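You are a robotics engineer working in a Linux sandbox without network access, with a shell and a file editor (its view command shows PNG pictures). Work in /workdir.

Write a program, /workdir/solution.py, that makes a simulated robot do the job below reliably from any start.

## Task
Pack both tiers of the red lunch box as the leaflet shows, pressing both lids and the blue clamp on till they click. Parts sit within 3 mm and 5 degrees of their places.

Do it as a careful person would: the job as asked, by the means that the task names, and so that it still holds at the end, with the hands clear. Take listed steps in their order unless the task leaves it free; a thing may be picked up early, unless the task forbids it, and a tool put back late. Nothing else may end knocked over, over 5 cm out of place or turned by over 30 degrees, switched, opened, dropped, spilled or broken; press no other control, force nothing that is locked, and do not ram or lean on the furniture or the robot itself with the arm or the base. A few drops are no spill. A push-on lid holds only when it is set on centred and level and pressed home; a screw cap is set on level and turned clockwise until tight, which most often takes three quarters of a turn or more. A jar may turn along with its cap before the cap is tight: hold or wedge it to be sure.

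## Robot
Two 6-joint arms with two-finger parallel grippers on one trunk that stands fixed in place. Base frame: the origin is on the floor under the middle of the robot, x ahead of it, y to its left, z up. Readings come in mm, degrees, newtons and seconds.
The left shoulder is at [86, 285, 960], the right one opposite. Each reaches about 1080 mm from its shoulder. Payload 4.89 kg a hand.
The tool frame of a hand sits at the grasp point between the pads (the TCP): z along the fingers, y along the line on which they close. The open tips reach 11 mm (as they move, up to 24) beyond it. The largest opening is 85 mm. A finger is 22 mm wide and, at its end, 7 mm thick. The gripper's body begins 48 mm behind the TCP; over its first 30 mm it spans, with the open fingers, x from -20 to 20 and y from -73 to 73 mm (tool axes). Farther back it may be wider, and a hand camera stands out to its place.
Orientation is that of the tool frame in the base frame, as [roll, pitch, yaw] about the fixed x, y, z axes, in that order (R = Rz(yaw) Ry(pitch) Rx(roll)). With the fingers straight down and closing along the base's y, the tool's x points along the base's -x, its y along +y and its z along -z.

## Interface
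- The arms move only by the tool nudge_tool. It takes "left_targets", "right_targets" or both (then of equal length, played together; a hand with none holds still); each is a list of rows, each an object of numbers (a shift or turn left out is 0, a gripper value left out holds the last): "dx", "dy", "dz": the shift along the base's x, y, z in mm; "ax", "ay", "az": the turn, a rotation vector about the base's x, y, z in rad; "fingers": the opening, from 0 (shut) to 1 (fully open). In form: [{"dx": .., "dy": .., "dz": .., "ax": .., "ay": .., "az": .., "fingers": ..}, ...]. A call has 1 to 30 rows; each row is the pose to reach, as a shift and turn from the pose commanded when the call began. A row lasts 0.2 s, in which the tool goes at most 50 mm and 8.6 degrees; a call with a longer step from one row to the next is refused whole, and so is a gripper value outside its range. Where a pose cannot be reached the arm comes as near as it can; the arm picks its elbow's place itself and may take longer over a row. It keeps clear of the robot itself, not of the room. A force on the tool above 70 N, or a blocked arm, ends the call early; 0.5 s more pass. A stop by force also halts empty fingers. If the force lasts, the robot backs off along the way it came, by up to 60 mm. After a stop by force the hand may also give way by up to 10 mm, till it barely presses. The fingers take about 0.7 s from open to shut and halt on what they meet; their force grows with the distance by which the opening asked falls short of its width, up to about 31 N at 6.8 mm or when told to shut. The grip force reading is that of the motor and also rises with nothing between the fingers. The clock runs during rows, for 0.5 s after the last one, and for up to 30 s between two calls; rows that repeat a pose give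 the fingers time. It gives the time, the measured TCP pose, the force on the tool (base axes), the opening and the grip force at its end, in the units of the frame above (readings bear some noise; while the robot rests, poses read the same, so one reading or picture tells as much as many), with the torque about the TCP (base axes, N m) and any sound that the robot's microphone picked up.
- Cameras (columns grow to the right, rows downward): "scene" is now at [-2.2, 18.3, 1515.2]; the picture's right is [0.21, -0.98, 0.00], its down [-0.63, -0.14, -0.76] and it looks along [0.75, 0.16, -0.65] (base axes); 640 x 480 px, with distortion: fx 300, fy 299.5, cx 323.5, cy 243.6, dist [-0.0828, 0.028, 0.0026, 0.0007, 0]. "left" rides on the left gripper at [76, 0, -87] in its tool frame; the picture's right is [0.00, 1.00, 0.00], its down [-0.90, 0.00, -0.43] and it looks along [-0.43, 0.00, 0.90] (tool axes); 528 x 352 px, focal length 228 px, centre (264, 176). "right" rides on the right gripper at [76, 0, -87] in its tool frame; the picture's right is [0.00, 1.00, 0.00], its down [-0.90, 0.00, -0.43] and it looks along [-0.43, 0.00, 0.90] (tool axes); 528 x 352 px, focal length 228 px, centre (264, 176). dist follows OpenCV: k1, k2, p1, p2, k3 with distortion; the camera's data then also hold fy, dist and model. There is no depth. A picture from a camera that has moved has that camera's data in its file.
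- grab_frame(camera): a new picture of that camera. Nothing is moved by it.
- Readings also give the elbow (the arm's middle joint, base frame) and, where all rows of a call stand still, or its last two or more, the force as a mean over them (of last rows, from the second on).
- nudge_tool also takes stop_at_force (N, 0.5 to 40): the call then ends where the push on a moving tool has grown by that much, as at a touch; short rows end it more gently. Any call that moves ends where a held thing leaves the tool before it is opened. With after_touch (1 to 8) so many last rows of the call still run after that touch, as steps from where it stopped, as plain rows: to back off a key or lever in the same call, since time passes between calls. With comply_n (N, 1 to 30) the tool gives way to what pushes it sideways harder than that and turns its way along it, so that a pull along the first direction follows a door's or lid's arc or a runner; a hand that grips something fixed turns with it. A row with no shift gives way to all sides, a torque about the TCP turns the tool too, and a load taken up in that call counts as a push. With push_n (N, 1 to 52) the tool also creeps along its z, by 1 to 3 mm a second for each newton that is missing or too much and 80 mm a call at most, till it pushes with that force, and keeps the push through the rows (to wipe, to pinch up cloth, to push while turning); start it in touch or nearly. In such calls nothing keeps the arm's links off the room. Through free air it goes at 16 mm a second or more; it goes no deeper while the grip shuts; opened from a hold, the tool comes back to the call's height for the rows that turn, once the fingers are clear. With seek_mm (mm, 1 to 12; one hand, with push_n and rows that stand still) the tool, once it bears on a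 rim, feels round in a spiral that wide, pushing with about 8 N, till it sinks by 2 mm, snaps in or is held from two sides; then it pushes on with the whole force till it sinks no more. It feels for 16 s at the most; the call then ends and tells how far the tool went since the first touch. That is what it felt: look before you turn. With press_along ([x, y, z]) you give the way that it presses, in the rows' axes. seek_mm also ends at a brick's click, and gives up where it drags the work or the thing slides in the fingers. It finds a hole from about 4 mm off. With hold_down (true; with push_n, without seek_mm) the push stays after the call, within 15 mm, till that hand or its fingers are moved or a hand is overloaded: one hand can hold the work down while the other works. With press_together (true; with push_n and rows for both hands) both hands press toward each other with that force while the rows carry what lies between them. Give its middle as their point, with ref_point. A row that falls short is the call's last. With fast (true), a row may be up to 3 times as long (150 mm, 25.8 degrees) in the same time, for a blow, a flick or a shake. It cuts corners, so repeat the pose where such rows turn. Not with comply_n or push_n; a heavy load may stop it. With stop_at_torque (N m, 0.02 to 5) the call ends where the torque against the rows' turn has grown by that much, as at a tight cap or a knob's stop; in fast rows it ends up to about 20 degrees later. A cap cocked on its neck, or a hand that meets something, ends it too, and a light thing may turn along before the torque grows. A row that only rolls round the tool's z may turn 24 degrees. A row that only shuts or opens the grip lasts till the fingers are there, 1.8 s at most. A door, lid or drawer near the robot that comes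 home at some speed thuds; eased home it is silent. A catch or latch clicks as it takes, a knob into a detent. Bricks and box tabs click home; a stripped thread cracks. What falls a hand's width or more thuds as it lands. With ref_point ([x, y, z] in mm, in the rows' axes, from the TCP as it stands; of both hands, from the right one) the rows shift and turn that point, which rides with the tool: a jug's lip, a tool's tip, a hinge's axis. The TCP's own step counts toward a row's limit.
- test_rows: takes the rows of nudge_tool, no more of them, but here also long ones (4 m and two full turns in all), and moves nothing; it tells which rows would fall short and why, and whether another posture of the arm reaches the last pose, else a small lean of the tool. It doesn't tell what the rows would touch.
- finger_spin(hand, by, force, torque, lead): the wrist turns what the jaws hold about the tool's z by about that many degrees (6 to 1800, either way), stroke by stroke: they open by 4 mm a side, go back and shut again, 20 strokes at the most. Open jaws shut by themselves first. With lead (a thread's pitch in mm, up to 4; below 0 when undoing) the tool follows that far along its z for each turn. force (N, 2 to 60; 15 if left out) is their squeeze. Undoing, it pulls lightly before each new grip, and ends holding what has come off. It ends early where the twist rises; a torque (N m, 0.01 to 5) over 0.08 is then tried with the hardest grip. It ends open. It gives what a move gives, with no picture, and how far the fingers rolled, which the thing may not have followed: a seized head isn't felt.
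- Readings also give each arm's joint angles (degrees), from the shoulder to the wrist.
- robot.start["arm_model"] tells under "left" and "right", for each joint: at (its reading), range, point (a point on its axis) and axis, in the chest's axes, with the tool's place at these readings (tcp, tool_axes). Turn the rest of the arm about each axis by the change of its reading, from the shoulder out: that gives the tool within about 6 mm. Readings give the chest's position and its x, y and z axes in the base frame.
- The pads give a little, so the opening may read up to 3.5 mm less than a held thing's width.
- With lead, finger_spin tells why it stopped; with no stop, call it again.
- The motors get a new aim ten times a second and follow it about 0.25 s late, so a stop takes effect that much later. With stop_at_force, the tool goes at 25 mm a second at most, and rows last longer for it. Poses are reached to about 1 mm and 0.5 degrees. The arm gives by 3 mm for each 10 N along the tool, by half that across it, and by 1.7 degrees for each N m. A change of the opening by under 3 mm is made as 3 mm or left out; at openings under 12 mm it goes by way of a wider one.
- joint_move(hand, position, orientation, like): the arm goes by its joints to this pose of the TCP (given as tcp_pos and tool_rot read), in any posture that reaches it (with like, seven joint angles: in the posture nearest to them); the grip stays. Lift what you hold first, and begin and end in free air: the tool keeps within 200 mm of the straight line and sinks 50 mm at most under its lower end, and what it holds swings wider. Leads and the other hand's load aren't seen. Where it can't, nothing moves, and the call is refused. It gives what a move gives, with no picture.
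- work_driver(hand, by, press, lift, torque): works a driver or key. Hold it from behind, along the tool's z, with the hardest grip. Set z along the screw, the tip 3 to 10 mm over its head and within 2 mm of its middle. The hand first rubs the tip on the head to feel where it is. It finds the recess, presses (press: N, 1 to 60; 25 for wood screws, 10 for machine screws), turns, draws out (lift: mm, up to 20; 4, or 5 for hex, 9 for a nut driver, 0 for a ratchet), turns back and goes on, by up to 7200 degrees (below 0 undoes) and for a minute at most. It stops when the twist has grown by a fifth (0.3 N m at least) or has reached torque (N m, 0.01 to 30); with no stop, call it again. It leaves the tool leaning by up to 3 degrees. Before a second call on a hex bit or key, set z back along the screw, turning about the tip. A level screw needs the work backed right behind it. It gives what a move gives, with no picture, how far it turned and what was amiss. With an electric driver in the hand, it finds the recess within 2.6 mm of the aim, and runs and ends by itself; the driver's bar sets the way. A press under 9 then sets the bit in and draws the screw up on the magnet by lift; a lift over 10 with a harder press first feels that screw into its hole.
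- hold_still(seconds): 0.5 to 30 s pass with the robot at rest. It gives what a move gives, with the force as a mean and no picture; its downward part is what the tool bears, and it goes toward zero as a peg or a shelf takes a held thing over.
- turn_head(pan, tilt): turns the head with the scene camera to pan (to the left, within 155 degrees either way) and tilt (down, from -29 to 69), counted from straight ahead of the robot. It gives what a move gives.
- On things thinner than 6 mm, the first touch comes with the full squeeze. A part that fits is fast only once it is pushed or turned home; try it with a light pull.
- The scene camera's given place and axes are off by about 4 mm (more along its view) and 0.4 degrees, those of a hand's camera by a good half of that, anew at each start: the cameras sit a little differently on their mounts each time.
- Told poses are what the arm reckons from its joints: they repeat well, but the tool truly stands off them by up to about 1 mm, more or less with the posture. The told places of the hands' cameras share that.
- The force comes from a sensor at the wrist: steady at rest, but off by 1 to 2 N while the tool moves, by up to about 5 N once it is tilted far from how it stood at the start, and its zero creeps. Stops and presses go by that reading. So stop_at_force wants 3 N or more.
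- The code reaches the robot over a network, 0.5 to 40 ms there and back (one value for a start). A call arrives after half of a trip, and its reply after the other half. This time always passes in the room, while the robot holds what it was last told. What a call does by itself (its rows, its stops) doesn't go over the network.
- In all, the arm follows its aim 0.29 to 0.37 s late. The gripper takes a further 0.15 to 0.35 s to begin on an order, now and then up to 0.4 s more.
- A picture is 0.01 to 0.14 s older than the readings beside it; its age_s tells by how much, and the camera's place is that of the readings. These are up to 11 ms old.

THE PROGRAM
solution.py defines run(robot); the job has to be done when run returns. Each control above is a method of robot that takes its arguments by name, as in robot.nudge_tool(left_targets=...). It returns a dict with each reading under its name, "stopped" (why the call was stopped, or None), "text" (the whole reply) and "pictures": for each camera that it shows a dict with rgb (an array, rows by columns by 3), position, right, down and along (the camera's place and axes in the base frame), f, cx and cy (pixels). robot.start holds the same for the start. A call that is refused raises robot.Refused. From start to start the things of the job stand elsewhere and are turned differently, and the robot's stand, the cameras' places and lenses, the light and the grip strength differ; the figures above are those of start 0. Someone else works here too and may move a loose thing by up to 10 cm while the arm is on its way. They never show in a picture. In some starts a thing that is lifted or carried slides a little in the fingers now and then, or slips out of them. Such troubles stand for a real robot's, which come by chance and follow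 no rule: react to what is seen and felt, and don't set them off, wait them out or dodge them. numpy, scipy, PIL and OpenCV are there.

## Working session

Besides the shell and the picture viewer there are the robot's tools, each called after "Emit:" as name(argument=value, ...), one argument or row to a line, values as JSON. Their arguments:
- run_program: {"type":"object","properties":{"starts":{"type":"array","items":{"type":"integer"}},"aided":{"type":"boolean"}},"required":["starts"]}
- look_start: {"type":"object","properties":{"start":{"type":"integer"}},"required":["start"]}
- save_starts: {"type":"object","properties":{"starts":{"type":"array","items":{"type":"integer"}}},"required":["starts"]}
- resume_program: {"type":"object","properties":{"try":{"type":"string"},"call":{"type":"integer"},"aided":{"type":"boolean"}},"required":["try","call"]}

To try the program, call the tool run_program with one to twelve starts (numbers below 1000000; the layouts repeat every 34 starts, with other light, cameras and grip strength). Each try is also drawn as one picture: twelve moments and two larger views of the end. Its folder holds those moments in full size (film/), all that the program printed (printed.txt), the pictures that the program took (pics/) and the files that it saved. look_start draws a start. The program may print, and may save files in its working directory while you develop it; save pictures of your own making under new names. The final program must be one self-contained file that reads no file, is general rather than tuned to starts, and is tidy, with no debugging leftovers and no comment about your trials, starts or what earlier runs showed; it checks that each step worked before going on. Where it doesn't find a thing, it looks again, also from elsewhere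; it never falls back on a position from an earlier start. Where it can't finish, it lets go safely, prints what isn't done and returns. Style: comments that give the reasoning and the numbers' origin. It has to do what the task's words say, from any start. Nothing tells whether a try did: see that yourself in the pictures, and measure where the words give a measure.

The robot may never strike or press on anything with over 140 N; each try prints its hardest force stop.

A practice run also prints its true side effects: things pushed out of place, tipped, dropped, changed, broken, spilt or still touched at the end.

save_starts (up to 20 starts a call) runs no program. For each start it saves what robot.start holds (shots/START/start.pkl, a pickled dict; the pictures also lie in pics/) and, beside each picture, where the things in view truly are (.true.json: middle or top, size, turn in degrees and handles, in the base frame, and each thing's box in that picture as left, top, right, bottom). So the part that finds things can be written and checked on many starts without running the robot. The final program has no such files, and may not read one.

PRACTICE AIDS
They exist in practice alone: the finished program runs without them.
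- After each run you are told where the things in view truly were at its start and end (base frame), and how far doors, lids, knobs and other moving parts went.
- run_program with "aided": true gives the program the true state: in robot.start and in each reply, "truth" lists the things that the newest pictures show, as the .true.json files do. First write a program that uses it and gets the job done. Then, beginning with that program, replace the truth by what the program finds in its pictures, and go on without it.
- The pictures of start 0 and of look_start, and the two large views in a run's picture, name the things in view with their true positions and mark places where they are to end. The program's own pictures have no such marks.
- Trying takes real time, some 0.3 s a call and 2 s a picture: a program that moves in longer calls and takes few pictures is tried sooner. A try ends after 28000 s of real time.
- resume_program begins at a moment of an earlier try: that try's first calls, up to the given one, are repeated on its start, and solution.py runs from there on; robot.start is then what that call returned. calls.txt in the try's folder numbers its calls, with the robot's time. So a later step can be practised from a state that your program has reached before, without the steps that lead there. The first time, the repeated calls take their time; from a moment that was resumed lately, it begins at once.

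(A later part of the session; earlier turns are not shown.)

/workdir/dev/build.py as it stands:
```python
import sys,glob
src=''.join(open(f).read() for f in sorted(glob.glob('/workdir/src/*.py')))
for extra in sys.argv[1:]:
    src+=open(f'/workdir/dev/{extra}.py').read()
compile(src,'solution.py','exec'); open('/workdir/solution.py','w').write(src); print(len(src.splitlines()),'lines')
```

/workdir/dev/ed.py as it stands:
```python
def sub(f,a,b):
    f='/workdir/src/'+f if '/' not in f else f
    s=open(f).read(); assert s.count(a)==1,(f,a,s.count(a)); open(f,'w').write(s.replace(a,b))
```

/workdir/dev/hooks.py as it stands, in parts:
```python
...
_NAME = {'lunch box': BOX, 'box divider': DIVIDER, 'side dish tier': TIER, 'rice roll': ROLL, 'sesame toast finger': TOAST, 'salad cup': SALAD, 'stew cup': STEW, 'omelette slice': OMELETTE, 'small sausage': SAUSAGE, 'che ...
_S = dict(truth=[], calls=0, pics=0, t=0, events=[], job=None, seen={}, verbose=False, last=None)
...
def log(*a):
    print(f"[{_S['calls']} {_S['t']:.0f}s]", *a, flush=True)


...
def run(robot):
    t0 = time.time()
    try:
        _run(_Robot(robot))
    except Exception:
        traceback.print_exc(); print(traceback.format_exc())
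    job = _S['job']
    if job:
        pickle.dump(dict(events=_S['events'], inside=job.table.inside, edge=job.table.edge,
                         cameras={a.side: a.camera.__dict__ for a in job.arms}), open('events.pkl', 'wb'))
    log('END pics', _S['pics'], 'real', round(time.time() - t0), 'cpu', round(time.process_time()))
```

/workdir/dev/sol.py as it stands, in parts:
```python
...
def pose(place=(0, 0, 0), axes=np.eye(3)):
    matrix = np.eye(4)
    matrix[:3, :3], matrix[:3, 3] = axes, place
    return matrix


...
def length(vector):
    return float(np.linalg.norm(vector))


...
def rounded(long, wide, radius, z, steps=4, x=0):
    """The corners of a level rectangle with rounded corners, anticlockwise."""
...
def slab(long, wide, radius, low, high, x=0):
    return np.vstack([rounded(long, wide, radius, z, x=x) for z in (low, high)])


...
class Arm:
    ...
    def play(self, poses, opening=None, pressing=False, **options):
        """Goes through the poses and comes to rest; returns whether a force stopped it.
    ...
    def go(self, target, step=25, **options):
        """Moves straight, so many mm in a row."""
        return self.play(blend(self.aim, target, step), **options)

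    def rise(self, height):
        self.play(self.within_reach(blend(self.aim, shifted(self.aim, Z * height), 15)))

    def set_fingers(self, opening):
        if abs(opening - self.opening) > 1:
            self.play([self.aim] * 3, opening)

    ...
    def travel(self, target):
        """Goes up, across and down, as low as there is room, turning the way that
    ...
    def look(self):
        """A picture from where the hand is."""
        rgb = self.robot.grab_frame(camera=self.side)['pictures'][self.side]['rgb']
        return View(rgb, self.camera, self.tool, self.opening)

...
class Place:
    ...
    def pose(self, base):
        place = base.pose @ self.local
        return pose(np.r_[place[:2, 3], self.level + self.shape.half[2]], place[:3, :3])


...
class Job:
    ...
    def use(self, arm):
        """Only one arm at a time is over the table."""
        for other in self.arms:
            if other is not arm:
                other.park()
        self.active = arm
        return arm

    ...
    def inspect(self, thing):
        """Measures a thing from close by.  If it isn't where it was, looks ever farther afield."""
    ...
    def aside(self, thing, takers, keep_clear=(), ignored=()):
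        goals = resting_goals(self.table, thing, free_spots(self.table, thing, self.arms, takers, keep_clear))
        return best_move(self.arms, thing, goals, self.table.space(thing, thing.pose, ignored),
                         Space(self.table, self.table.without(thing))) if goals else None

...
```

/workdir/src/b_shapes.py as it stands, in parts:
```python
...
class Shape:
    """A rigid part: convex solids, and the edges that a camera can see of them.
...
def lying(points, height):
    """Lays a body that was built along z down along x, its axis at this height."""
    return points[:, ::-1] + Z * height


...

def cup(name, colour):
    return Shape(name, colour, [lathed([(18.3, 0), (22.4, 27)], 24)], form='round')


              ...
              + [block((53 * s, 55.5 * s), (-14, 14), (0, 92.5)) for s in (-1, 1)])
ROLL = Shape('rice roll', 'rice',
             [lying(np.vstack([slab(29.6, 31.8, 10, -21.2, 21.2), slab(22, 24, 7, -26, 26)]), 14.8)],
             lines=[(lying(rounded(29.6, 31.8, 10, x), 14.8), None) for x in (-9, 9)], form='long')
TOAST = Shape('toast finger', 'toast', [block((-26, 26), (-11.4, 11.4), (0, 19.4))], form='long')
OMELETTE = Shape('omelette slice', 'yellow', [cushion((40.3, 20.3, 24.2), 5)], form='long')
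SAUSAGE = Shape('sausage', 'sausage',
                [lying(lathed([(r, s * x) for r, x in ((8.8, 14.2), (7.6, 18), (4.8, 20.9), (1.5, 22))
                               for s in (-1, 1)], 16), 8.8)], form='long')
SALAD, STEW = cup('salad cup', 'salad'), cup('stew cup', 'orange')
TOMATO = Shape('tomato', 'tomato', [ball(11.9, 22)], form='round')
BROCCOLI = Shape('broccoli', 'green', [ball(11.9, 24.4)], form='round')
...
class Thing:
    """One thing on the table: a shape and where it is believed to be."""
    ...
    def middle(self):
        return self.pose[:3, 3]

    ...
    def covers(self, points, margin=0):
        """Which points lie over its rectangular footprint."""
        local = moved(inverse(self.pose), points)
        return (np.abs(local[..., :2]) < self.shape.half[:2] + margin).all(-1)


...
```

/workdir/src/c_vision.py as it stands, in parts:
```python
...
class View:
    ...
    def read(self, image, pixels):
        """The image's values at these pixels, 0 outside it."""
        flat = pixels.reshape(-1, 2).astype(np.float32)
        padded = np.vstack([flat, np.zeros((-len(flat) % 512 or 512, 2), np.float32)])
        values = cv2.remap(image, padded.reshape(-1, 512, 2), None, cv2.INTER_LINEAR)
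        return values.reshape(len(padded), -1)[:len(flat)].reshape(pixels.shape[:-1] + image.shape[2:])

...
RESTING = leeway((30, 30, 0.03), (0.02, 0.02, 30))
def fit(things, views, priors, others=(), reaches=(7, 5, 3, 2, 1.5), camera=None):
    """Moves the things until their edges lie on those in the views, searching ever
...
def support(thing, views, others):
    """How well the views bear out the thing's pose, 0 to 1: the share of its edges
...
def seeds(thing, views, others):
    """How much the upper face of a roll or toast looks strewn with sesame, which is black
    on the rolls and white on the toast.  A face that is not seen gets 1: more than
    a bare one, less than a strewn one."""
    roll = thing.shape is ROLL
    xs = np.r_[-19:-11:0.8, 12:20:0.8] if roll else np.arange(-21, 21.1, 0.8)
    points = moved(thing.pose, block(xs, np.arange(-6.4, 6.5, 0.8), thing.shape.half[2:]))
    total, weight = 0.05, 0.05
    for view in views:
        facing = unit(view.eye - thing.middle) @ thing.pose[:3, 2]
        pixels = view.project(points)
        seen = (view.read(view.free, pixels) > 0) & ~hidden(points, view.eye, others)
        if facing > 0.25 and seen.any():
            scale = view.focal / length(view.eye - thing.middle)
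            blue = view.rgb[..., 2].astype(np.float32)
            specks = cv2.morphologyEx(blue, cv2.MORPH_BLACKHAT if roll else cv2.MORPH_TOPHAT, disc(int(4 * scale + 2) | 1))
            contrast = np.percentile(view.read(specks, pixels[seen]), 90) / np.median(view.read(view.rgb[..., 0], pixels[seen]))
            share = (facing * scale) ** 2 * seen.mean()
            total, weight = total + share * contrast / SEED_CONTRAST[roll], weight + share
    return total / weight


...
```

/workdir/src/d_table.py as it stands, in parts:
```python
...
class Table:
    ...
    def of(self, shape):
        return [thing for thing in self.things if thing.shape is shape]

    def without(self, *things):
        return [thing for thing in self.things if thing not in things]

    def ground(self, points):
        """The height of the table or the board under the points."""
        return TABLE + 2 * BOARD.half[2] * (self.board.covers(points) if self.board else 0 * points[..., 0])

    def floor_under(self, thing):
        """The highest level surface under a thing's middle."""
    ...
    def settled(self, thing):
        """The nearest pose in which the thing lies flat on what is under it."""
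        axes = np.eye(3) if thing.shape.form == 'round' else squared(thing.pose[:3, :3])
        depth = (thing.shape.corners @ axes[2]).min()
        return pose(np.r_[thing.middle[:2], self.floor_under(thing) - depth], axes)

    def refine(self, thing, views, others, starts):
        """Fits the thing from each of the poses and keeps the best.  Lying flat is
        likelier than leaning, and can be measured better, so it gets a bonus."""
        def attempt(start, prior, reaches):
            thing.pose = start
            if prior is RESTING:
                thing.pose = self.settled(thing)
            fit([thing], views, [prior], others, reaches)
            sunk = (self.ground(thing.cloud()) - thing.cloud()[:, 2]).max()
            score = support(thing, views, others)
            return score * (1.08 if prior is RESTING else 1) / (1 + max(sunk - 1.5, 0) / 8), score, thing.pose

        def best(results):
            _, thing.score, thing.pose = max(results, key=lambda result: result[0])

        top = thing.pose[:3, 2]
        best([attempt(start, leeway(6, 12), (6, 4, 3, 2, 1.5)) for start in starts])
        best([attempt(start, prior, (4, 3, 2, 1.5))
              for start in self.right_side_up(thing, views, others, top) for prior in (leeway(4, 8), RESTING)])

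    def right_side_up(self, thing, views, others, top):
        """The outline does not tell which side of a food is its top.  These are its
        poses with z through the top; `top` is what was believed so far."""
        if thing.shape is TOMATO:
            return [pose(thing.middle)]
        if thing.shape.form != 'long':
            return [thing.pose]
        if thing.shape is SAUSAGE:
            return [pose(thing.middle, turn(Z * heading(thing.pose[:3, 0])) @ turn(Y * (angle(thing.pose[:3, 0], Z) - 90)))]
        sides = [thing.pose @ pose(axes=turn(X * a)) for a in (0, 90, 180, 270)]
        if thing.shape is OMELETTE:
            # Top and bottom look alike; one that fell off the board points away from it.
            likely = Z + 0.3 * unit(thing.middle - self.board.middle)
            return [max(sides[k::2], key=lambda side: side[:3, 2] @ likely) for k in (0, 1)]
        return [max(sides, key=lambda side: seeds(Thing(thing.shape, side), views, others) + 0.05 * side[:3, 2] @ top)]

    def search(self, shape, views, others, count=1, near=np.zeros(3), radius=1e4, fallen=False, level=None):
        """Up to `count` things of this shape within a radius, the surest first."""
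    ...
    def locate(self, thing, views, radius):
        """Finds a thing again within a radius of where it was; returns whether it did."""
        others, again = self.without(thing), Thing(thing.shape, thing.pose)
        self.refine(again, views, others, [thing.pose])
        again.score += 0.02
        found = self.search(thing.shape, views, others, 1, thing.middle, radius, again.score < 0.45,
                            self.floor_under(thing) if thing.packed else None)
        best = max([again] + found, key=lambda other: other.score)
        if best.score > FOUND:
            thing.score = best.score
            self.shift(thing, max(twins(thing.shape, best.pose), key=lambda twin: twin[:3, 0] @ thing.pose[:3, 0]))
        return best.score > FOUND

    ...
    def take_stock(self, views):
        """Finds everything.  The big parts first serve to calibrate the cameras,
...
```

```bash
cd /workdir/dev; python - <<'EOF'
from ed import sub
sub('/workdir/dev/hooks.py','''    print(f"[{_S['calls']} {_S['t']:.0f}s]", *a, flush=True)
''','''    with open('log.txt', 'a') as f:
        _print(f"[{_S['calls']}]", *a, file=f)


import builtins
_print = builtins.print


def print(*a):
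    log('>>', *a)
''')
sub('/workdir/dev/hooks.py',"traceback.print_exc(); print(traceback.format_exc())","_print(traceback.format_exc()); print(traceback.format_exc())")
sub('/workdir/dev/hooks.py',"    log('END pics'","    _print(open('log.txt').read().splitlines()[-1][:200])\n    log('END', _S['t'], 'pics'")
sub('b_shapes.py','''ROLL = Shape('rice roll', 'rice',
             [lying(np.vstack([slab(29.6, 31.8, 10, -21.2, 21.2), slab(22, 24, 7, -26, 26)]), 14.8)],
             lines=[(lying(rounded(29.6, 31.8, 10, x), 14.8), None) for x in (-9, 9)], form='long')
''','''ROLL = Shape('rice roll', 'rice',
             [np.vstack([roll_section(s * x, inset) for s in (-1, 1) for x, inset in ((21, 0), (26, 3.9))])],
             lines=[(roll_section(x), None) for x in (-8.7, 8.7)], form='long')
''')
sub('b_shapes.py','''def cup(name''','''def roll_section(x, inset=0.0):
    """A section through a rice roll: a superellipse, 32.4 wide and 30.8 high with the grains."""
    around = np.linspace(0, 2 * np.pi, 24, endpoint=False)
    y, z = (np.sign(value) * np.abs(value) ** 0.76 for value in (np.cos(around), np.sin(around)))
    return np.c_[np.full(24, x), (16.2 - inset) * y, 15.4 + (15.4 - inset) * z]


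def cup(name''')
sub('d_table.py','''        def attempt(start, prior, reaches):
            thing.pose = start
            if prior is RESTING:
                thing.pose = self.settled(thing)
            fit([thing], views, [prior], others, reaches)
            sunk = (self.ground(thing.cloud()) - thing.cloud()[:, 2]).max()
            score = support(thing, views, others)
            return score * (1.08 if prior is RESTING else 1) / (1 + max(sunk - 1.5, 0) / 8), score, thing.pose
''','''        def attempt(start, prior, reaches):
            thing.pose = start
            if prior is RESTING:
                thing.pose = self.settled(thing)
            fit([thing], views, [prior], others, reaches)
            sunk = (self.ground(thing.cloud()) - thing.cloud()[:, 2]).max()
            score = support(thing, views, others)
            bonus = 1 if prior is not RESTING else 1.08 if self.may_lean(thing, others) else 1.4
            return score * bonus / (1 + max(sunk - 1.5, 0) / 8), score, thing.pose
''')
sub('d_table.py','''        likelier than leaning, and can be measured better, so it gets a bonus."""''','''        likelier than leaning, and can be measured better, so it gets a bonus: a
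        large one where there is nothing to lean on."""''')
sub('d_table.py','''    def refine(self''','''    def may_lean(self, thing, others):
        """Whether the thing is close enough to another, or to the board's edge, to lean on it."""
        cloud = thing.cloud()
        near = [other.cloud() for other in others if other is not self.board and not other.packed
                and length(other.middle - thing.middle) < other.shape.radius + thing.shape.radius + 3]
        return (any(cKDTree(points).query(cloud)[0].min() < 3 for points in near)
                or bool((self.board.covers(cloud, 3) & ~self.board.covers(cloud, -3)).any()))

    def refine(self''')
sub('d_table.py','''        if thing.shape is OMELETTE:
            # Top''','''        if thing.packed:
            return [max(sides, key=lambda side: side[:3, 2] @ top)]
        if thing.shape is OMELETTE:
            # Top''')
sub('d_table.py','''        others, again = self.without(thing), Thing(thing.shape, thing.pose)
        self.refine(again, views, others, [thing.pose])
        again.score += 0.02
        found = self.search(thing.shape, views, others, 1, thing.middle, radius, again.score < 0.45,
                            self.floor_under(thing) if thing.packed else None)
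        best''','''        others, again = self.without(thing), copy.copy(thing)
        self.refine(again, views, others, [thing.pose])
        again.score += 0.02
        found = [] if thing.packed and again.score > 0.45 else self.search(
            thing.shape, views, others, 1, thing.middle, radius, again.score < 0.45,
            self.floor_under(thing) if thing.packed else None)
        best''')
sub('c_vision.py','''gets 1: more than
    a bare one, less than a strewn one."""''','''gets 1.3: more than
    a bare one, less than a strewn one."""''')
sub('c_vision.py','total, weight = 0.05, 0.05','total, weight = 0.065, 0.05')
EOF
cat > exp1.py <<'EOF'


def _pack(job):
    job.take_stock(); T = job.table
    for shape, gives in ((ROLL, range(1, 10)), (TOAST, range(-1, 6)), (OMELETTE, range(1, 10)), (SAUSAGE, range(-1, 7)), (TOMATO, range(-1, 6)), (BROCCOLI, range(-2, 7)), (SALAD, range(0, 8))):
      try:
        thing = min(T.of(shape), key=lambda t: t.tilt + t.middle[0] / 50); job.inspect(thing)
        move = job.aside(thing, job.arms); arm, grip = job.use(move.arm), move.grip
        tool = move.start @ grip.tool; w = grip.width
        arm.set_fingers(w + 8); arm.travel(tool @ pose(Z * -35)); arm.go(tool, 5, stop_at_force=6)
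        log('GRIP', shape.name, arm.side, w, 'free', w + 8, arm.opening)
        out = []
        def close(g):
            arm.play([arm.aim] * 3, w + 8); o = arm.opening
            arm.play([arm.aim] * 3, w - g); F = _S['last'][arm.side + '_grasp_force']
            out.append(f"{w - g:.1f}:{arm.opening - (w - g):+.1f}/{F}{'!' if _S['last']['stopped'] else ''}({o - w - 8:+.1f})"); return F
        done = []
        for g in gives:
            done.append(g)
            if close(g) > 5.5: break
        for g in done[::-1][1:5]: close(g)
        log(' '.join(out)); arm.set_fingers(w + 10); arm.rise(40)
      except Exception: print(traceback.format_exc())
Job.pack = _pack
EOF
python build.py hooks exp1
```

```text
2146 lines
```

Emit:
run_program(
  starts=[34,36,37],
  aided=true,
)

```text
start 34: the program ran to its end; ended at 615 s after 290 calls; force stops 0; side effects: bx rice broken; bx tomato broken; picture: runs/013_start34/film.png
truly, at the start (base frame, mm): lunch box middle [755.0, 228.0, 753.0], turned -175.0 degrees; box divider middle [579.0, 204.0, 747.0], turned -176.0 degrees; side dish tier middle [723.0, 380.0, 753.0], turned -1.0 degrees; rice roll middle [730.0, -286.0, 745.0], turned -9.0 degrees; rice roll middle [951.0, 115.0, 745.0], turned 38.0 degrees; rice roll middle [885.0, -261.0, 745.0], turned 135.0 degrees; sesame toast finger middle [689.0, 107.0, 746.0], turned 60.0 degrees; sesame toast finger middle [732.0, -66.0, 752.0], turned -127.0 degrees; salad cup middle [916.0, 242.0, 743.0], turned -135.0 degrees; stew cup middle [675.0, 9.0, 755.0], turned -78.0 degrees; omelette slice middle [880.0, 139.0, 740.0], turned 11.0 degrees; omelette slice middle [587.0, -143.0, 742.0], turned 82.0 degrees; small sausage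 middle [854.0, -108.0, 751.0], turned 169.0 degrees; small sausage middle [987.0, -218.0, 739.0], turned 43.0 degrees; cherry tomato middle [593.0, -211.0, 741.0], turned -22.0 degrees; cherry tomato middle [710.0, -169.0, 753.0], turned -171.0 degrees
truly, at the end (base frame, mm): lunch box middle [755.0, 228.0, 753.0], turned -175.0 degrees; box divider middle [579.0, 204.0, 747.0], turned -176.0 degrees; side dish tier middle [723.0, 380.0, 753.0], turned -1.0 degrees; rice roll middle [730.0, -286.0, 745.0], turned -10.0 degrees; rice roll middle [951.0, 115.0, 745.0], turned 38.0 degrees; rice roll middle [885.0, -261.0, 745.0], turned 135.0 degrees; sesame toast finger middle [689.0, 107.0, 746.0], turned 60.0 degrees; sesame toast finger middle [732.0, -66.0, 752.0], turned -127.0 degrees; salad cup middle [916.0, 242.0, 743.0], turned -135.0 degrees; stew cup middle [675.0, 9.0, 755.0], turned -78.0 degrees; omelette slice middle [880.0, 139.0, 740.0], turned 11.0 degrees; omelette slice middle [587.0, -144.0, 742.0], turned 82.0 degrees; small sausage middle [854.0, -108.0, 751.0], turned 169.0 degrees; small sausage middle [987.0, -218.0, 739.0], turned 43.0 degrees; cherry tomato middle [593.0, -210.0, 741.0], turned -22.0 degrees; cherry tomato middle [710.0, -169.0, 753.0], turned -171.0 degrees
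[289] >> The lunch box is packed and closed.

start 36: the program ran to its end; ended at 566 s after 276 calls; force stops 0; side effects: bx egg broken; picture: runs/013_start36/film.png
truly, at the start (base frame, mm): lunch box middle [774.0, 193.0, 753.0], turned -95.0 degrees; box divider middle [678.0, 362.0, 747.0], turned 21.0 degrees; side dish tier middle [803.0, 396.0, 753.0], turned 106.0 degrees; rice roll middle [921.0, 187.0, 745.0], turned -88.0 degrees; rice roll middle [799.0, 28.0, 757.0], turned 56.0 degrees; rice roll middle [702.0, -288.0, 745.0], turned -31.0 degrees; sesame toast finger middle [778.0, -300.0, 740.0], turned 108.0 degrees; sesame toast finger middle [630.0, -125.0, 752.0], turned 51.0 degrees; salad cup middle [656.0, 166.0, 743.0], turned -108.0 degrees; stew cup middle [929.0, -152.0, 751.0], turned 129.0 degrees; omelette slice middle [597.0, 97.0, 742.0], turned -9.0 degrees; omelette slice middle [964.0, 268.0, 742.0], turned 86.0 degrees; small sausage middle [905.0, 25.0, 751.0], turned -68.0 degrees; small sausage middle [596.0, -253.0, 739.0], turned 89.0 degrees; cherry tomato middle [595.0, -182.0, 741.0], turned -66.0 degrees; cherry tomato middle [871.0, -225.0, 753.0], turned 82.0 degrees
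truly, at the end (base frame, mm): lunch box middle [774.0, 193.0, 753.0], turned -95.0 degrees; box divider middle [678.0, 362.0, 747.0], turned 21.0 degrees; side dish tier middle [803.0, 396.0, 753.0], turned 106.0 degrees; rice roll middle [922.0, 186.0, 745.0], turned -88.0 degrees; rice roll middle [799.0, 28.0, 757.0], turned 56.0 degrees; rice roll middle [702.0, -288.0, 745.0], turned -31.0 degrees; sesame toast finger middle [778.0, -300.0, 740.0], turned 108.0 degrees; sesame toast finger middle [631.0, -126.0, 752.0], turned 51.0 degrees; salad cup middle [656.0, 166.0, 743.0], turned -108.0 degrees; stew cup middle [929.0, -152.0, 750.0], turned 129.0 degrees; omelette slice middle [597.0, 97.0, 742.0], turned -8.0 degrees; omelette slice middle [964.0, 268.0, 742.0], turned 86.0 degrees; small sausage middle [905.0, 25.0, 751.0], turned -68.0 degrees; small sausage middle [596.0, -252.0, 739.0], turned 89.0 degrees; cherry tomato middle [595.0, -181.0, 741.0], turned -67.0 degrees; cherry tomato middle [871.0, -225.0, 753.0], turned 82.0 degrees
[275] >> The lunch box is packed and closed.

start 37: the program ran to its end; ended at 603 s after 289 calls; force stops 0; side effects: bx egg broken; picture: runs/013_start37/film.png
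truly, at the start (base frame, mm): lunch box middle [815.0, -17.0, 753.0], turned -90.0 degrees; box divider middle [705.0, 67.0, 747.0], turned 172.0 degrees; side dish tier middle [690.0, 208.0, 753.0], turned 3.0 degrees; rice roll middle [965.0, -326.0, 745.0], turned -10.0 degrees; rice roll middle [650.0, -510.0, 745.0], turned 69.0 degrees; rice roll middle [865.0, -177.0, 757.0], turned 164.0 degrees; sesame toast finger middle [622.0, -398.0, 752.0], turned -177.0 degrees; sesame toast finger middle [587.0, -130.0, 740.0], turned -20.0 degrees; salad cup middle [596.0, -28.0, 743.0], turned -144.0 degrees; stew cup middle [847.0, -297.0, 755.0], turned 38.0 degrees; omelette slice middle [657.0, -68.0, 742.0], turned 83.0 degrees; omelette slice middle [960.0, -208.0, 742.0], turned -18.0 degrees; small sausage middle [890.0, -407.0, 751.0], turned -1.0 degrees; small sausage middle [757.0, -299.0, 751.0], turned -29.0 degrees; cherry tomato middle [730.0, -489.0, 741.0], turned -133.0 degrees; cherry tomato middle [810.0, -184.0, 753.0], turned 150.0 degrees
truly, at the end (base frame, mm): lunch box middle [815.0, -17.0, 753.0], turned -90.0 degrees; box divider middle [705.0, 67.0, 747.0], turned 172.0 degrees; side dish tier middle [690.0, 208.0, 753.0], turned 3.0 degrees; rice roll middle [965.0, -326.0, 745.0], turned -10.0 degrees; rice roll middle [650.0, -509.0, 745.0], turned 68.0 degrees; rice roll middle [865.0, -177.0, 757.0], turned 164.0 degrees; sesame toast finger middle [622.0, -398.0, 752.0], turned -177.0 degrees; sesame toast finger middle [588.0, -130.0, 740.0], turned -20.0 degrees; salad cup middle [596.0, -28.0, 743.0], turned -144.0 degrees; stew cup middle [847.0, -297.0, 755.0], turned 38.0 degrees; omelette slice middle [657.0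, -68.0, 742.0], turned 82.0 degrees; omelette slice middle [960.0, -208.0, 742.0], turned -18.0 degrees; small sausage middle [890.0, -407.0, 751.0], turned -1.0 degrees; small sausage middle [756.0, -299.0, 751.0], turned -29.0 degrees; cherry tomato middle [730.0, -489.0, 741.0], turned -132.0 degrees; cherry tomato middle [810.0, -184.0, 753.0], turned 150.0 degrees
[288] >> The lunch box is packed and closed.
```

```bash
cd /workdir; for s in 34 36 37; do echo $s; grep -v "locate\|   !\|stock" runs/013_start$s/log.txt | cut -c1-330; done
```

```text
34
[68] GRIP rice roll right 52.0 free 60.0 59.5
[94] 51.0:-0.3/1.0(-0.5) 50.0:+0.3/0.9(-0.2) 49.0:-0.7/1.5(+0.5) 48.0:-0.1/1.3(-0.5) 47.0:+0.3/0.9!(-0.2) 46.0:-0.1/1.2(-0.5) 45.0:-0.5/2.2(-0.2) 44.0:-0.5/2.2(-0.2) 43.0:+0.5/2.2(-0.5) 44.0:-0.1/2.0(-0.8) 45.0:-1.1/1.7(-0.2) 46.0:-0.1/1.0!(-0.2) 47.0:+0.3/0.7(-0.5)
[110] GRIP toast finger left 52.0 free 60.0 59.5
[130] 53.0:-0.3/0.0(-0.5) 52.0:+0.0/0.1(-0.5) 51.0:+0.7/1.4(-0.2) 50.0:+0.3/4.8(-0.8) 49.0:+1.3/3.6(-0.2) 48.0:+1.6/7.7(+0.5) 49.0:+1.0/6.5(-0.2) 50.0:+0.7/2.7(-0.5) 51.0:+0.3/1.9(-0.5) 52.0:+0.0/0.0(-0.2)
[140] GRIP omelette slice left 40.3 free 48.3 47.9
[166] 39.3:+0.1/1.0(-0.4) 38.3:+1.1/0.0!(+0.0) 37.3:+0.8/0.6(+0.0) 36.3:-0.3/1.3(-0.7) 35.3:+0.4/0.8(-0.4) 34.3:-0.3/2.5(+0.0) 33.3:+0.4/2.6(-0.7) 32.3:+0.3/3.3(+0.0) 31.3:+1.0/3.8(-0.7) 32.3:+1.0/2.7(-0.4) 33.3:+0.7/1.9(-0.4) 34.3:+0.0/2.0(-0.7) 35.3:-1.0/1.8(+0.0)
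[178] GRIP sausage right 44.0 free 52.0 52.0
[196] 45.0:+0.2/0.1(+0.0) 44.0:-0.1/0.0(+0.0) 43.0:+2.2/0.1!(+0.0) 42.0:+9.7/0.1!(+0.0) 41.0:+1.5/6.0(-0.7) 42.0:+8.7/1.0!(+0.0) 43.0:+0.2/0.9(+0.0) 44.0:+0.5/0.0(+0.4) 45.0:+0.2/0.1(+0.4)
[209] GRIP tomato left 23.8 free 31.8 31.3
[229] 24.8:-0.3/0.0(-0.5) 23.8:-0.7/0.1(-0.5) 22.8:+0.3/0.5(-0.5) 21.8:+0.6/4.0(-0.2) 20.8:+1.6/3.5(-0.2) 19.8:+2.3/7.1(-0.2) 20.8:+9.5/0.0!(+0.2) 21.8:+0.0/0.0(-0.2) 22.8:+0.0/0.0(-0.2) 23.8:-0.3/0.0(-0.2)
[243] GRIP broccoli right 23.8 free 31.8 31.6
[265] 25.8:-0.3/0.0(-0.2) 24.8:-0.3/0.0(-0.2) 23.8:-0.3/0.0(-0.2) 22.8:+0.0/0.4(-0.2) 21.8:+0.3/0.3!(-0.2) 20.8:+9.5/0.0!(-0.2) 19.8:+1.3/6.0(-0.2) 20.8:+1.0/1.5(-0.2) 21.8:+0.0/1.4(-0.5) 22.8:-0.4/0.1(-0.2) 23.8:-0.3/0.1(-0.2)
[277] GRIP salad cup left 45 free 53 52.7
[287] 45.0:+0.2/0.5(-0.3) 44.0:+4.3/1.5!(+0.0) 43.0:+2.2/18.1(-0.6) 44.0:+4.3/1.9!(-0.3) 45.0:+0.2/0.6(-0.3)
[289] >> The lunch box is packed and closed.
[290] END 614.5 pics 37 real 171 cpu 28
36
[65] GRIP rice roll left 52.0 free 60.0 60.4
[91] 51.0:-0.2/0.8(+0.4) 50.0:+0.4/0.9(-0.4) 49.0:+0.6/1.6!(+0.0) 48.0:+0.8/1.5!(+0.4) 47.0:+0.6/1.9(-0.4) 46.0:+0.4/1.7(+0.4) 45.0:+0.6/2.7(-0.8) 44.0:+1.2/3.5(-0.4) 43.0:+1.4/3.4(+0.0) 44.0:+0.8/3.7(-0.8) 45.0:+1.0/2.9(-0.4) 46.0:+0.8/2.4(+0.0) 47.0:+0.6/1.4(-0.4)
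[103] GRIP toast finger left 52.0 free 60.0 59.6
[123] 53.0:-0.6/0.0(-0.4) 52.0:+0.0/0.9(-0.4) 51.0:+0.6/1.6(-0.4) 50.0:+0.8/2.9(-0.8) 49.0:+1.4/4.2(-0.4) 48.0:+2.0/5.9(+0.4) 49.0:+1.4/3.9(-0.4) 50.0:+1.1/1.5!(+0.4) 51.0:+0.1/1.2(-0.4) 52.0:-0.4/0.4(+0.4)
[134] GRIP omelette slice left 40.3 free 48.3 47.6
[152] 39.3:-0.5/0.6(-0.7) 38.3:+0.1/1.4(-0.3) 37.3:-0.4/0.1!(+0.1) 36.3:+0.1/1.4(-0.3) 35.3:-5.7/9.9!(+0.1) 36.3:+0.1/0.1(+0.1) 37.3:-0.1/0.1(+0.1) 38.3:+0.1/0.1(+0.1) 39.3:-0.1/0.2(+0.1)
[164] GRIP sausage left 44.0 free 52.0 51.1
[184] 45.0:-0.6/0.1(-0.9) 44.0:-0.4/0.5(-0.9) 43.0:+0.6/1.7(-0.4) 42.0:+1.2/3.7(-0.9) 41.0:+1.8/4.8(+0.0) 40.0:+2.8/6.4(-0.4) 41.0:+1.8/5.4(+0.4) 42.0:+1.2/4.0(-0.4) 43.0:+0.6/1.2(+0.0) 44.0:+0.0/1.2(-0.4)
[194] GRIP tomato left 23.8 free 31.8 31.2
[216] 24.8:-0.4/0.0(-0.6) 23.8:-0.6/0.1(-0.6) 22.8:+0.0/1.1(-0.6) 21.8:+1.0/2.2!(-0.2) 20.8:+1.6/3.3(-0.6) 19.8:+2.2/4.2(-0.2) 18.8:+3.2/6.9(-0.2) 19.8:+2.2/5.3(-0.6) 20.8:+1.6/3.2(-0.6) 21.8:+1.0/1.9(-0.2) 22.8:+0.0/1.3(-0.6)
[228] GRIP broccoli left 23.8 free 31.8 31.2
[252] 25.8:-0.6/0.1(-0.6) 24.8:-0.8/0.1(-0.6) 23.8:-0.6/0.0(-0.6) 22.8:+0.0/0.9(-0.6) 21.8:+1.0/1.7(-0.2) 20.8:+1.6/3.5(-0.6) 19.8:+2.6/4.3(+0.2) 18.8:+3.2/7.0(-0.2) 19.8:+2.6/5.9(-0.6) 20.8:+1.6/3.6(-0.2) 21.8:-0.2/23.4!(+0.2) 22.8:+0.0/0.8(-0.2)
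[263] GRIP salad cup left 45 free 53 52.4
[273] 45.0:-0.2/0.3(-0.6) 44.0:+0.8/1.7(-0.2) 43.0:+1.8/17.4(-0.6) 44.0:+0.8/2.6(+0.2) 45.0:-0.2/0.7(+0.2)
[275] >> The lunch box is packed and closed.
[276] END 566.4 pics 37 real 160 cpu 26
37
[68] GRIP rice roll right 52.0 free 60.0 59.5
[92] 51.0:-1.8/0.7(-0.5) 50.0:-0.8/1.7(+0.0) 49.0:-1.0/1.4(+0.0) 48.0:+0.8/1.7!(+0.0) 47.0:-1.8/3.0(-0.5) 46.0:+0.8/5.5!(+0.0) 45.0:+0.5/2.1(-0.5) 44.0:+1.5/6.2!(-0.5) 45.0:-1.0/2.8(-0.5) 46.0:-1.2/2.3(+0.0) 47.0:+0.2/1.2(-0.5) 48.0:+0.0/0.1!(+0.0)
[107] GRIP toast finger left 52.0 free 60.0 59.5
[127] 53.0:-0.2/0.0(-0.5) 52.0:+0.0/0.5(-0.5) 51.0:+3.5/0.0!(+0.0) 50.0:+0.5/2.9!(+0.0) 49.0:+1.5/4.3(-0.5) 48.0:+2.0/5.8(+0.5) 49.0:+1.0/5.6(-0.5) 50.0:+0.5/4.0(-0.5) 51.0:+0.2/1.9(-0.8) 52.0:+0.0/0.1(+0.0)
[139] GRIP omelette slice left 40.3 free 48.3 48.0
[165] 39.3:-0.1/0.1!(-0.3) 38.3:+0.2/0.1!(-0.3) 37.3:-0.8/1.7(+0.2) 36.3:-0.8/2.6(-0.3) 35.3:-0.8/3.8(+0.2) 34.3:-0.8/3.9(-0.3) 33.3:+1.5/3.9!(-0.3) 32.3:-1.5/3.7(+0.2) 31.3:+0.7/2.9(-0.8) 32.3:+1.2/3.3!(-0.3) 33.3:-0.5/1.9(+0.2) 34.3:-0.3/1.0(-0.8) 35.3:-0.1/0.8(-0.3)
[177] GRIP sausage right 44.0 free 52.0 52.0
[197] 45.0:+0.2/0.1(+0.0) 44.0:+0.0/0.0(+0.0) 43.0:+2.5/0.0!(+0.0) 42.0:+1.2/2.8(-0.5) 41.0:+1.8/5.4(+0.0) 40.0:+2.5/7.5(+0.5) 41.0:+1.5/6.7(+0.0) 42.0:+1.2/3.6(+0.5) 43.0:+0.5/0.4!(-0.5) 44.0:+0.0/1.1(-0.5)
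[208] GRIP tomato right 23.8 free 31.8 31.2
[230] 24.8:-0.8/0.0(-0.6) 23.8:-0.6/0.1(-0.6) 22.8:+0.0/0.3(-0.6) 21.8:+3.4/2.0!(-0.3) 20.8:+1.2/2.6(-1.0) 19.8:+1.7/3.7(-0.6) 18.8:+2.4/6.2(+0.2) 19.8:+1.7/4.8(-0.6) 20.8:+0.7/1.3!(-0.3) 21.8:-0.3/1.2(-0.6) 22.8:-0.3/0.1(-0.3)
[242] GRIP broccoli right 23.8 free 31.8 31.5
[264] 25.8:-0.3/0.0(-0.3) 24.8:-0.3/0.0(-0.3) 23.8:-0.3/0.0(-0.3) 22.8:+0.0/0.2(-0.3) 21.8:+4.2/1.6!(-0.3) 20.8:+1.2/5.5(-0.6) 19.8:+2.2/6.6(-0.6) 20.8:+1.7/3.1(-0.6) 21.8:+8.2/1.2!(-0.3) 22.8:+0.0/1.3(-0.6) 23.8:-0.3/0.0(-0.3)
[276] GRIP salad cup left 45 free 53 53.2
[286] 45.0:-0.5/0.3(+0.2) 44.0:+0.5/1.3(-0.5) 43.0:+1.5/22.2(+0.2) 44.0:+0.5/0.7(+0.2) 45.0:-0.5/0.2(-0.5)
[288] >> The lunch box is packed and closed.
[289] END 602.9 pics 37 real 168 cpu 28
```

```bash
cd /workdir; for s in 34 36 37; do grep "   !\|GRIP" runs/013_start$s/log.txt | sed 's/(.*hand): the held.*//; s/None stopped in//; s/free.*//' | tr '\n' ' ' | tr -s ' '; echo; done; sed -n 148,156p runs/013_start36/calls.txt; sed -n 180,198p runs/013_start34/calls.txt | tr '\n' ';'
```

```text
[68] GRIP rice roll right 52.0 [78] ! row 4 [92] ! row 4 [110] GRIP toast finger left 52.0 [140] GRIP omelette slice left 40.3 [144] ! row 4 [178] GRIP sausage right 44.0 [184] ! row 4 [186] ! row 4 [190] ! row 4 [209] GRIP tomato left 23.8 [223] ! row 4 [243] GRIP broccoli right 23.8 [253] ! row 4 [255] ! row 4 [277] GRIP salad cup left 45 [281] ! row 4 [285] ! row 4 
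[65] GRIP rice roll left 52.0 [71] ! row 4 [73] ! row 4 [103] GRIP toast finger left 52.0 [119] ! row 4 [134] GRIP omelette slice left 40.3 [140] ! row 4 [144] ! row 4 [164] GRIP sausage left 44.0 [194] GRIP tomato left 23.8 [202] ! row 4 [228] GRIP broccoli left 23.8 [250] ! row 4 [263] GRIP salad cup left 45 
[68] GRIP rice roll right 52.0 [76] ! row 4 [80] ! row 4 [84] ! row 4 [92] ! row 4 [107] GRIP toast finger left 52.0 [113] ! row 4 [115] ! row 4 [139] GRIP omelette slice left 40.3 [141] ! row 4 [143] ! row 4 [153] ! row 4 [159] ! row 4 [177] GRIP sausage right 44.0 [183] ! row 4 [195] ! row 4 [208] GRIP tomato right 23.8 [216] ! row 4 [226] ! row 4 [242] GRIP broccoli right 23.8 [252] ! row 4 [260] ! row 4 [276] GRIP salad cup left 45 
148 310.1 s nudge_tool
149 312.2 s nudge_tool
150 314.1 s nudge_tool
151 316.1 s nudge_tool
152 318.0 s nudge_tool
153 319.9 s nudge_tool
154 321.4 s nudge_tool
155 323.5 s nudge_tool
156 327.5 s nudge_tool
180 383.9 s nudge_tool;181 385.8 s nudge_tool;182 387.6 s nudge_tool;183 389.5 s nudge_tool;184 391.4 s nudge_tool;185 393.3 s nudge_tool;186 395.4 s nudge_tool;187 397.0 s nudge_tool;188 399.3 s nudge_tool;189 401.1 s nudge_tool;190 403.1 s nudge_tool;191 405.0 s nudge_tool;192 406.8 s nudge_tool;193 408.7 s nudge_tool;194 410.9 s nudge_tool;195 412.8 s nudge_tool;196 414.6 s nudge_tool;197 416.3 s nudge_tool;198 417.8 s nudge_tool;
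```

```bash
cd /workdir/dev; cat > exp2.py <<'EOF'


def _pack(job):
    job.take_stock(); T = job.table
    for shape, give in ((ROLL, 6), (TOAST, 2), (OMELETTE, 5.5), (SAUSAGE, 2), (TOMATO, 2.6), (BROCCOLI, 2.6), (SALAD, 1.2)):
      try:
        thing = min(T.of(shape), key=lambda t: t.tilt + t.middle[0] / 50); job.inspect(thing)
        move = job.aside(thing, job.arms); arm, grip = job.use(move.arm), move.grip
        tool = move.start @ grip.tool; w = grip.width; R = arm.robot; S = arm.side
        arm.set_fingers(w + 8); arm.travel(tool @ pose(Z * -35)); arm.go(tool, 5, stop_at_force=6)
        log('GRIP', shape.name, arm.side, w, 'ask', w - give)
        out = []
        def rd(r): arm.read(r); return f"{arm.opening}/{r[S + '_grasp_force']}{'!' if r['stopped'] else ''}"
        for k in range(9):
            arm.play([arm.aim], w + 8); t0 = _S['t']
            r = R.nudge_tool(**{S + '_targets': [dict(dz=(1.2, -1.2)[k % 2], fingers=(w - give - 0.4) / 85)]}); s = f"[{r['time_s'] - t0:.1f}]" + rd(r)
            if k == 0 and shape in (ROLL, SAUSAGE):
                for i in range(10):
                    time.sleep(0.06); r = R.grab_frame(camera=S); s += f" ({r['time_s'] - t0:.1f})" + rd(r)
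            s += '>' + rd(R.hold_still(seconds=0.5)); s += '>' + rd(R.hold_still(seconds=1)); arm.aim = arm.tool
            out.append(s)
        log(' '.join(out))
        F = arm.force; arm.rise(40); log('lifted', arm.opening, _S['last'][S + '_grasp_force'], arm.force - F); arm.look(); log([t['centre'] for t in _S['truth'] if _NAME.get(t['name']) is shape], thing.middle)
        arm.rise(-40); arm.set_fingers(w + 10); arm.rise(40)
      except Exception: print(traceback.format_exc()); arm.set_fingers(w + 10); arm.rise(40)
Job.pack = _pack
EOF
python build.py hooks exp2
```

```text
2148 lines
```

Emit:
run_program(
  starts=[34,37],
  aided=true,
)

```text
start 34: the program ran to its end; ended at 625 s after 351 calls; force stops 0; side effects: bx egg broken; picture: runs/014_start34/film.png
truly, at the start (base frame, mm): lunch box middle [755.0, 228.0, 753.0], turned -175.0 degrees; box divider middle [579.0, 204.0, 747.0], turned -176.0 degrees; side dish tier middle [723.0, 380.0, 753.0], turned -1.0 degrees; rice roll middle [730.0, -286.0, 745.0], turned -9.0 degrees; rice roll middle [951.0, 115.0, 745.0], turned 38.0 degrees; rice roll middle [885.0, -261.0, 745.0], turned 135.0 degrees; sesame toast finger middle [689.0, 107.0, 746.0], turned 60.0 degrees; sesame toast finger middle [732.0, -66.0, 752.0], turned -127.0 degrees; salad cup middle [916.0, 242.0, 743.0], turned -135.0 degrees; stew cup middle [675.0, 9.0, 755.0], turned -78.0 degrees; omelette slice middle [880.0, 139.0, 740.0], turned 11.0 degrees; omelette slice middle [587.0, -143.0, 742.0], turned 82.0 degrees; small sausage middle [854.0, -108.0, 751.0], turned 169.0 degrees; small sausage middle [987.0, -218.0, 739.0], turned 43.0 degrees; cherry tomato middle [593.0, -211.0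, 741.0], turned -22.0 degrees; cherry tomato middle [710.0, -169.0, 753.0], turned -171.0 degrees
truly, at the end (base frame, mm): lunch box middle [755.0, 228.0, 753.0], turned -175.0 degrees; box divider middle [579.0, 204.0, 747.0], turned -176.0 degrees; side dish tier middle [723.0, 380.0, 753.0], turned -1.0 degrees; rice roll middle [730.0, -286.0, 745.0], turned -9.0 degrees; rice roll middle [951.0, 115.0, 745.0], turned 38.0 degrees; rice roll middle [885.0, -261.0, 745.0], turned 135.0 degrees; sesame toast finger middle [689.0, 107.0, 746.0], turned 60.0 degrees; sesame toast finger middle [732.0, -66.0, 752.0], turned -127.0 degrees; salad cup middle [916.0, 242.0, 743.0], turned -135.0 degrees; stew cup middle [733.0, 17.0, 755.0], turned -78.0 degrees; omelette slice middle [880.0, 139.0, 740.0], turned 11.0 degrees; omelette slice middle [587.0, -144.0, 742.0], turned 82.0 degrees; small sausage middle [854.0, -108.0, 751.0], turned 169.0 degrees; small sausage middle [987.0, -218.0, 739.0], turned 43.0 degrees; cherry tomato middle [593.0, -211.0, 741.0], turned -21.0 degrees; cherry tomato middle [710.0, -169.0, 753.0], turned -171.0 degrees
[350] >> The lunch box is packed and closed.

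start 37: the program ran to its end; ended at 605 s after 347 calls; force stops 0; side effects: bx egg broken; picture: runs/014_start37/film.png
truly, at the start (base frame, mm): lunch box middle [815.0, -17.0, 753.0], turned -90.0 degrees; box divider middle [705.0, 67.0, 747.0], turned 172.0 degrees; side dish tier middle [690.0, 208.0, 753.0], turned 3.0 degrees; rice roll middle [965.0, -326.0, 745.0], turned -10.0 degrees; rice roll middle [650.0, -510.0, 745.0], turned 69.0 degrees; rice roll middle [865.0, -177.0, 757.0], turned 164.0 degrees; sesame toast finger middle [622.0, -398.0, 752.0], turned -177.0 degrees; sesame toast finger middle [587.0, -130.0, 740.0], turned -20.0 degrees; salad cup middle [596.0, -28.0, 743.0], turned -144.0 degrees; stew cup middle [847.0, -297.0, 755.0], turned 38.0 degrees; omelette slice middle [657.0, -68.0, 742.0], turned 83.0 degrees; omelette slice middle [960.0, -208.0, 742.0], turned -18.0 degrees; small sausage middle [890.0, -407.0, 751.0], turned -1.0 degrees; small sausage middle [757.0, -299.0, 751.0], turned -29.0 degrees; cherry tomato middle [730.0, -489.0, 741.0], turned -133.0 degrees; cherry tomato middle [810.0, -184.0, 753.0], turned 150.0 degrees
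truly, at the end (base frame, mm): lunch box middle [815.0, -17.0, 753.0], turned -90.0 degrees; box divider middle [705.0, 67.0, 747.0], turned 172.0 degrees; side dish tier middle [690.0, 208.0, 753.0], turned 3.0 degrees; rice roll middle [965.0, -326.0, 745.0], turned -10.0 degrees; rice roll middle [650.0, -510.0, 745.0], turned 68.0 degrees; rice roll middle [865.0, -177.0, 757.0], turned 164.0 degrees; sesame toast finger middle [622.0, -398.0, 752.0], turned -177.0 degrees; sesame toast finger middle [588.0, -130.0, 740.0], turned -20.0 degrees; salad cup middle [652.0, -16.0, 743.0], turned -141.0 degrees; stew cup middle [847.0, -297.0, 755.0], turned 38.0 degrees; omelette slice middle [657.0, -68.0, 742.0], turned 82.0 degrees; omelette slice middle [960.0, -208.0, 742.0], turned -18.0 degrees; small sausage middle [890.0, -407.0, 751.0], turned -1.0 degrees; small sausage middle [757.0, -299.0, 751.0], turned -29.0 degrees; cherry tomato middle [730.0, -489.0, 741.0], turned -139.0 degrees; cherry tomato middle [810.0, -184.0, 753.0], turned 150.0 degrees
[346] >> The lunch box is packed and closed.
```

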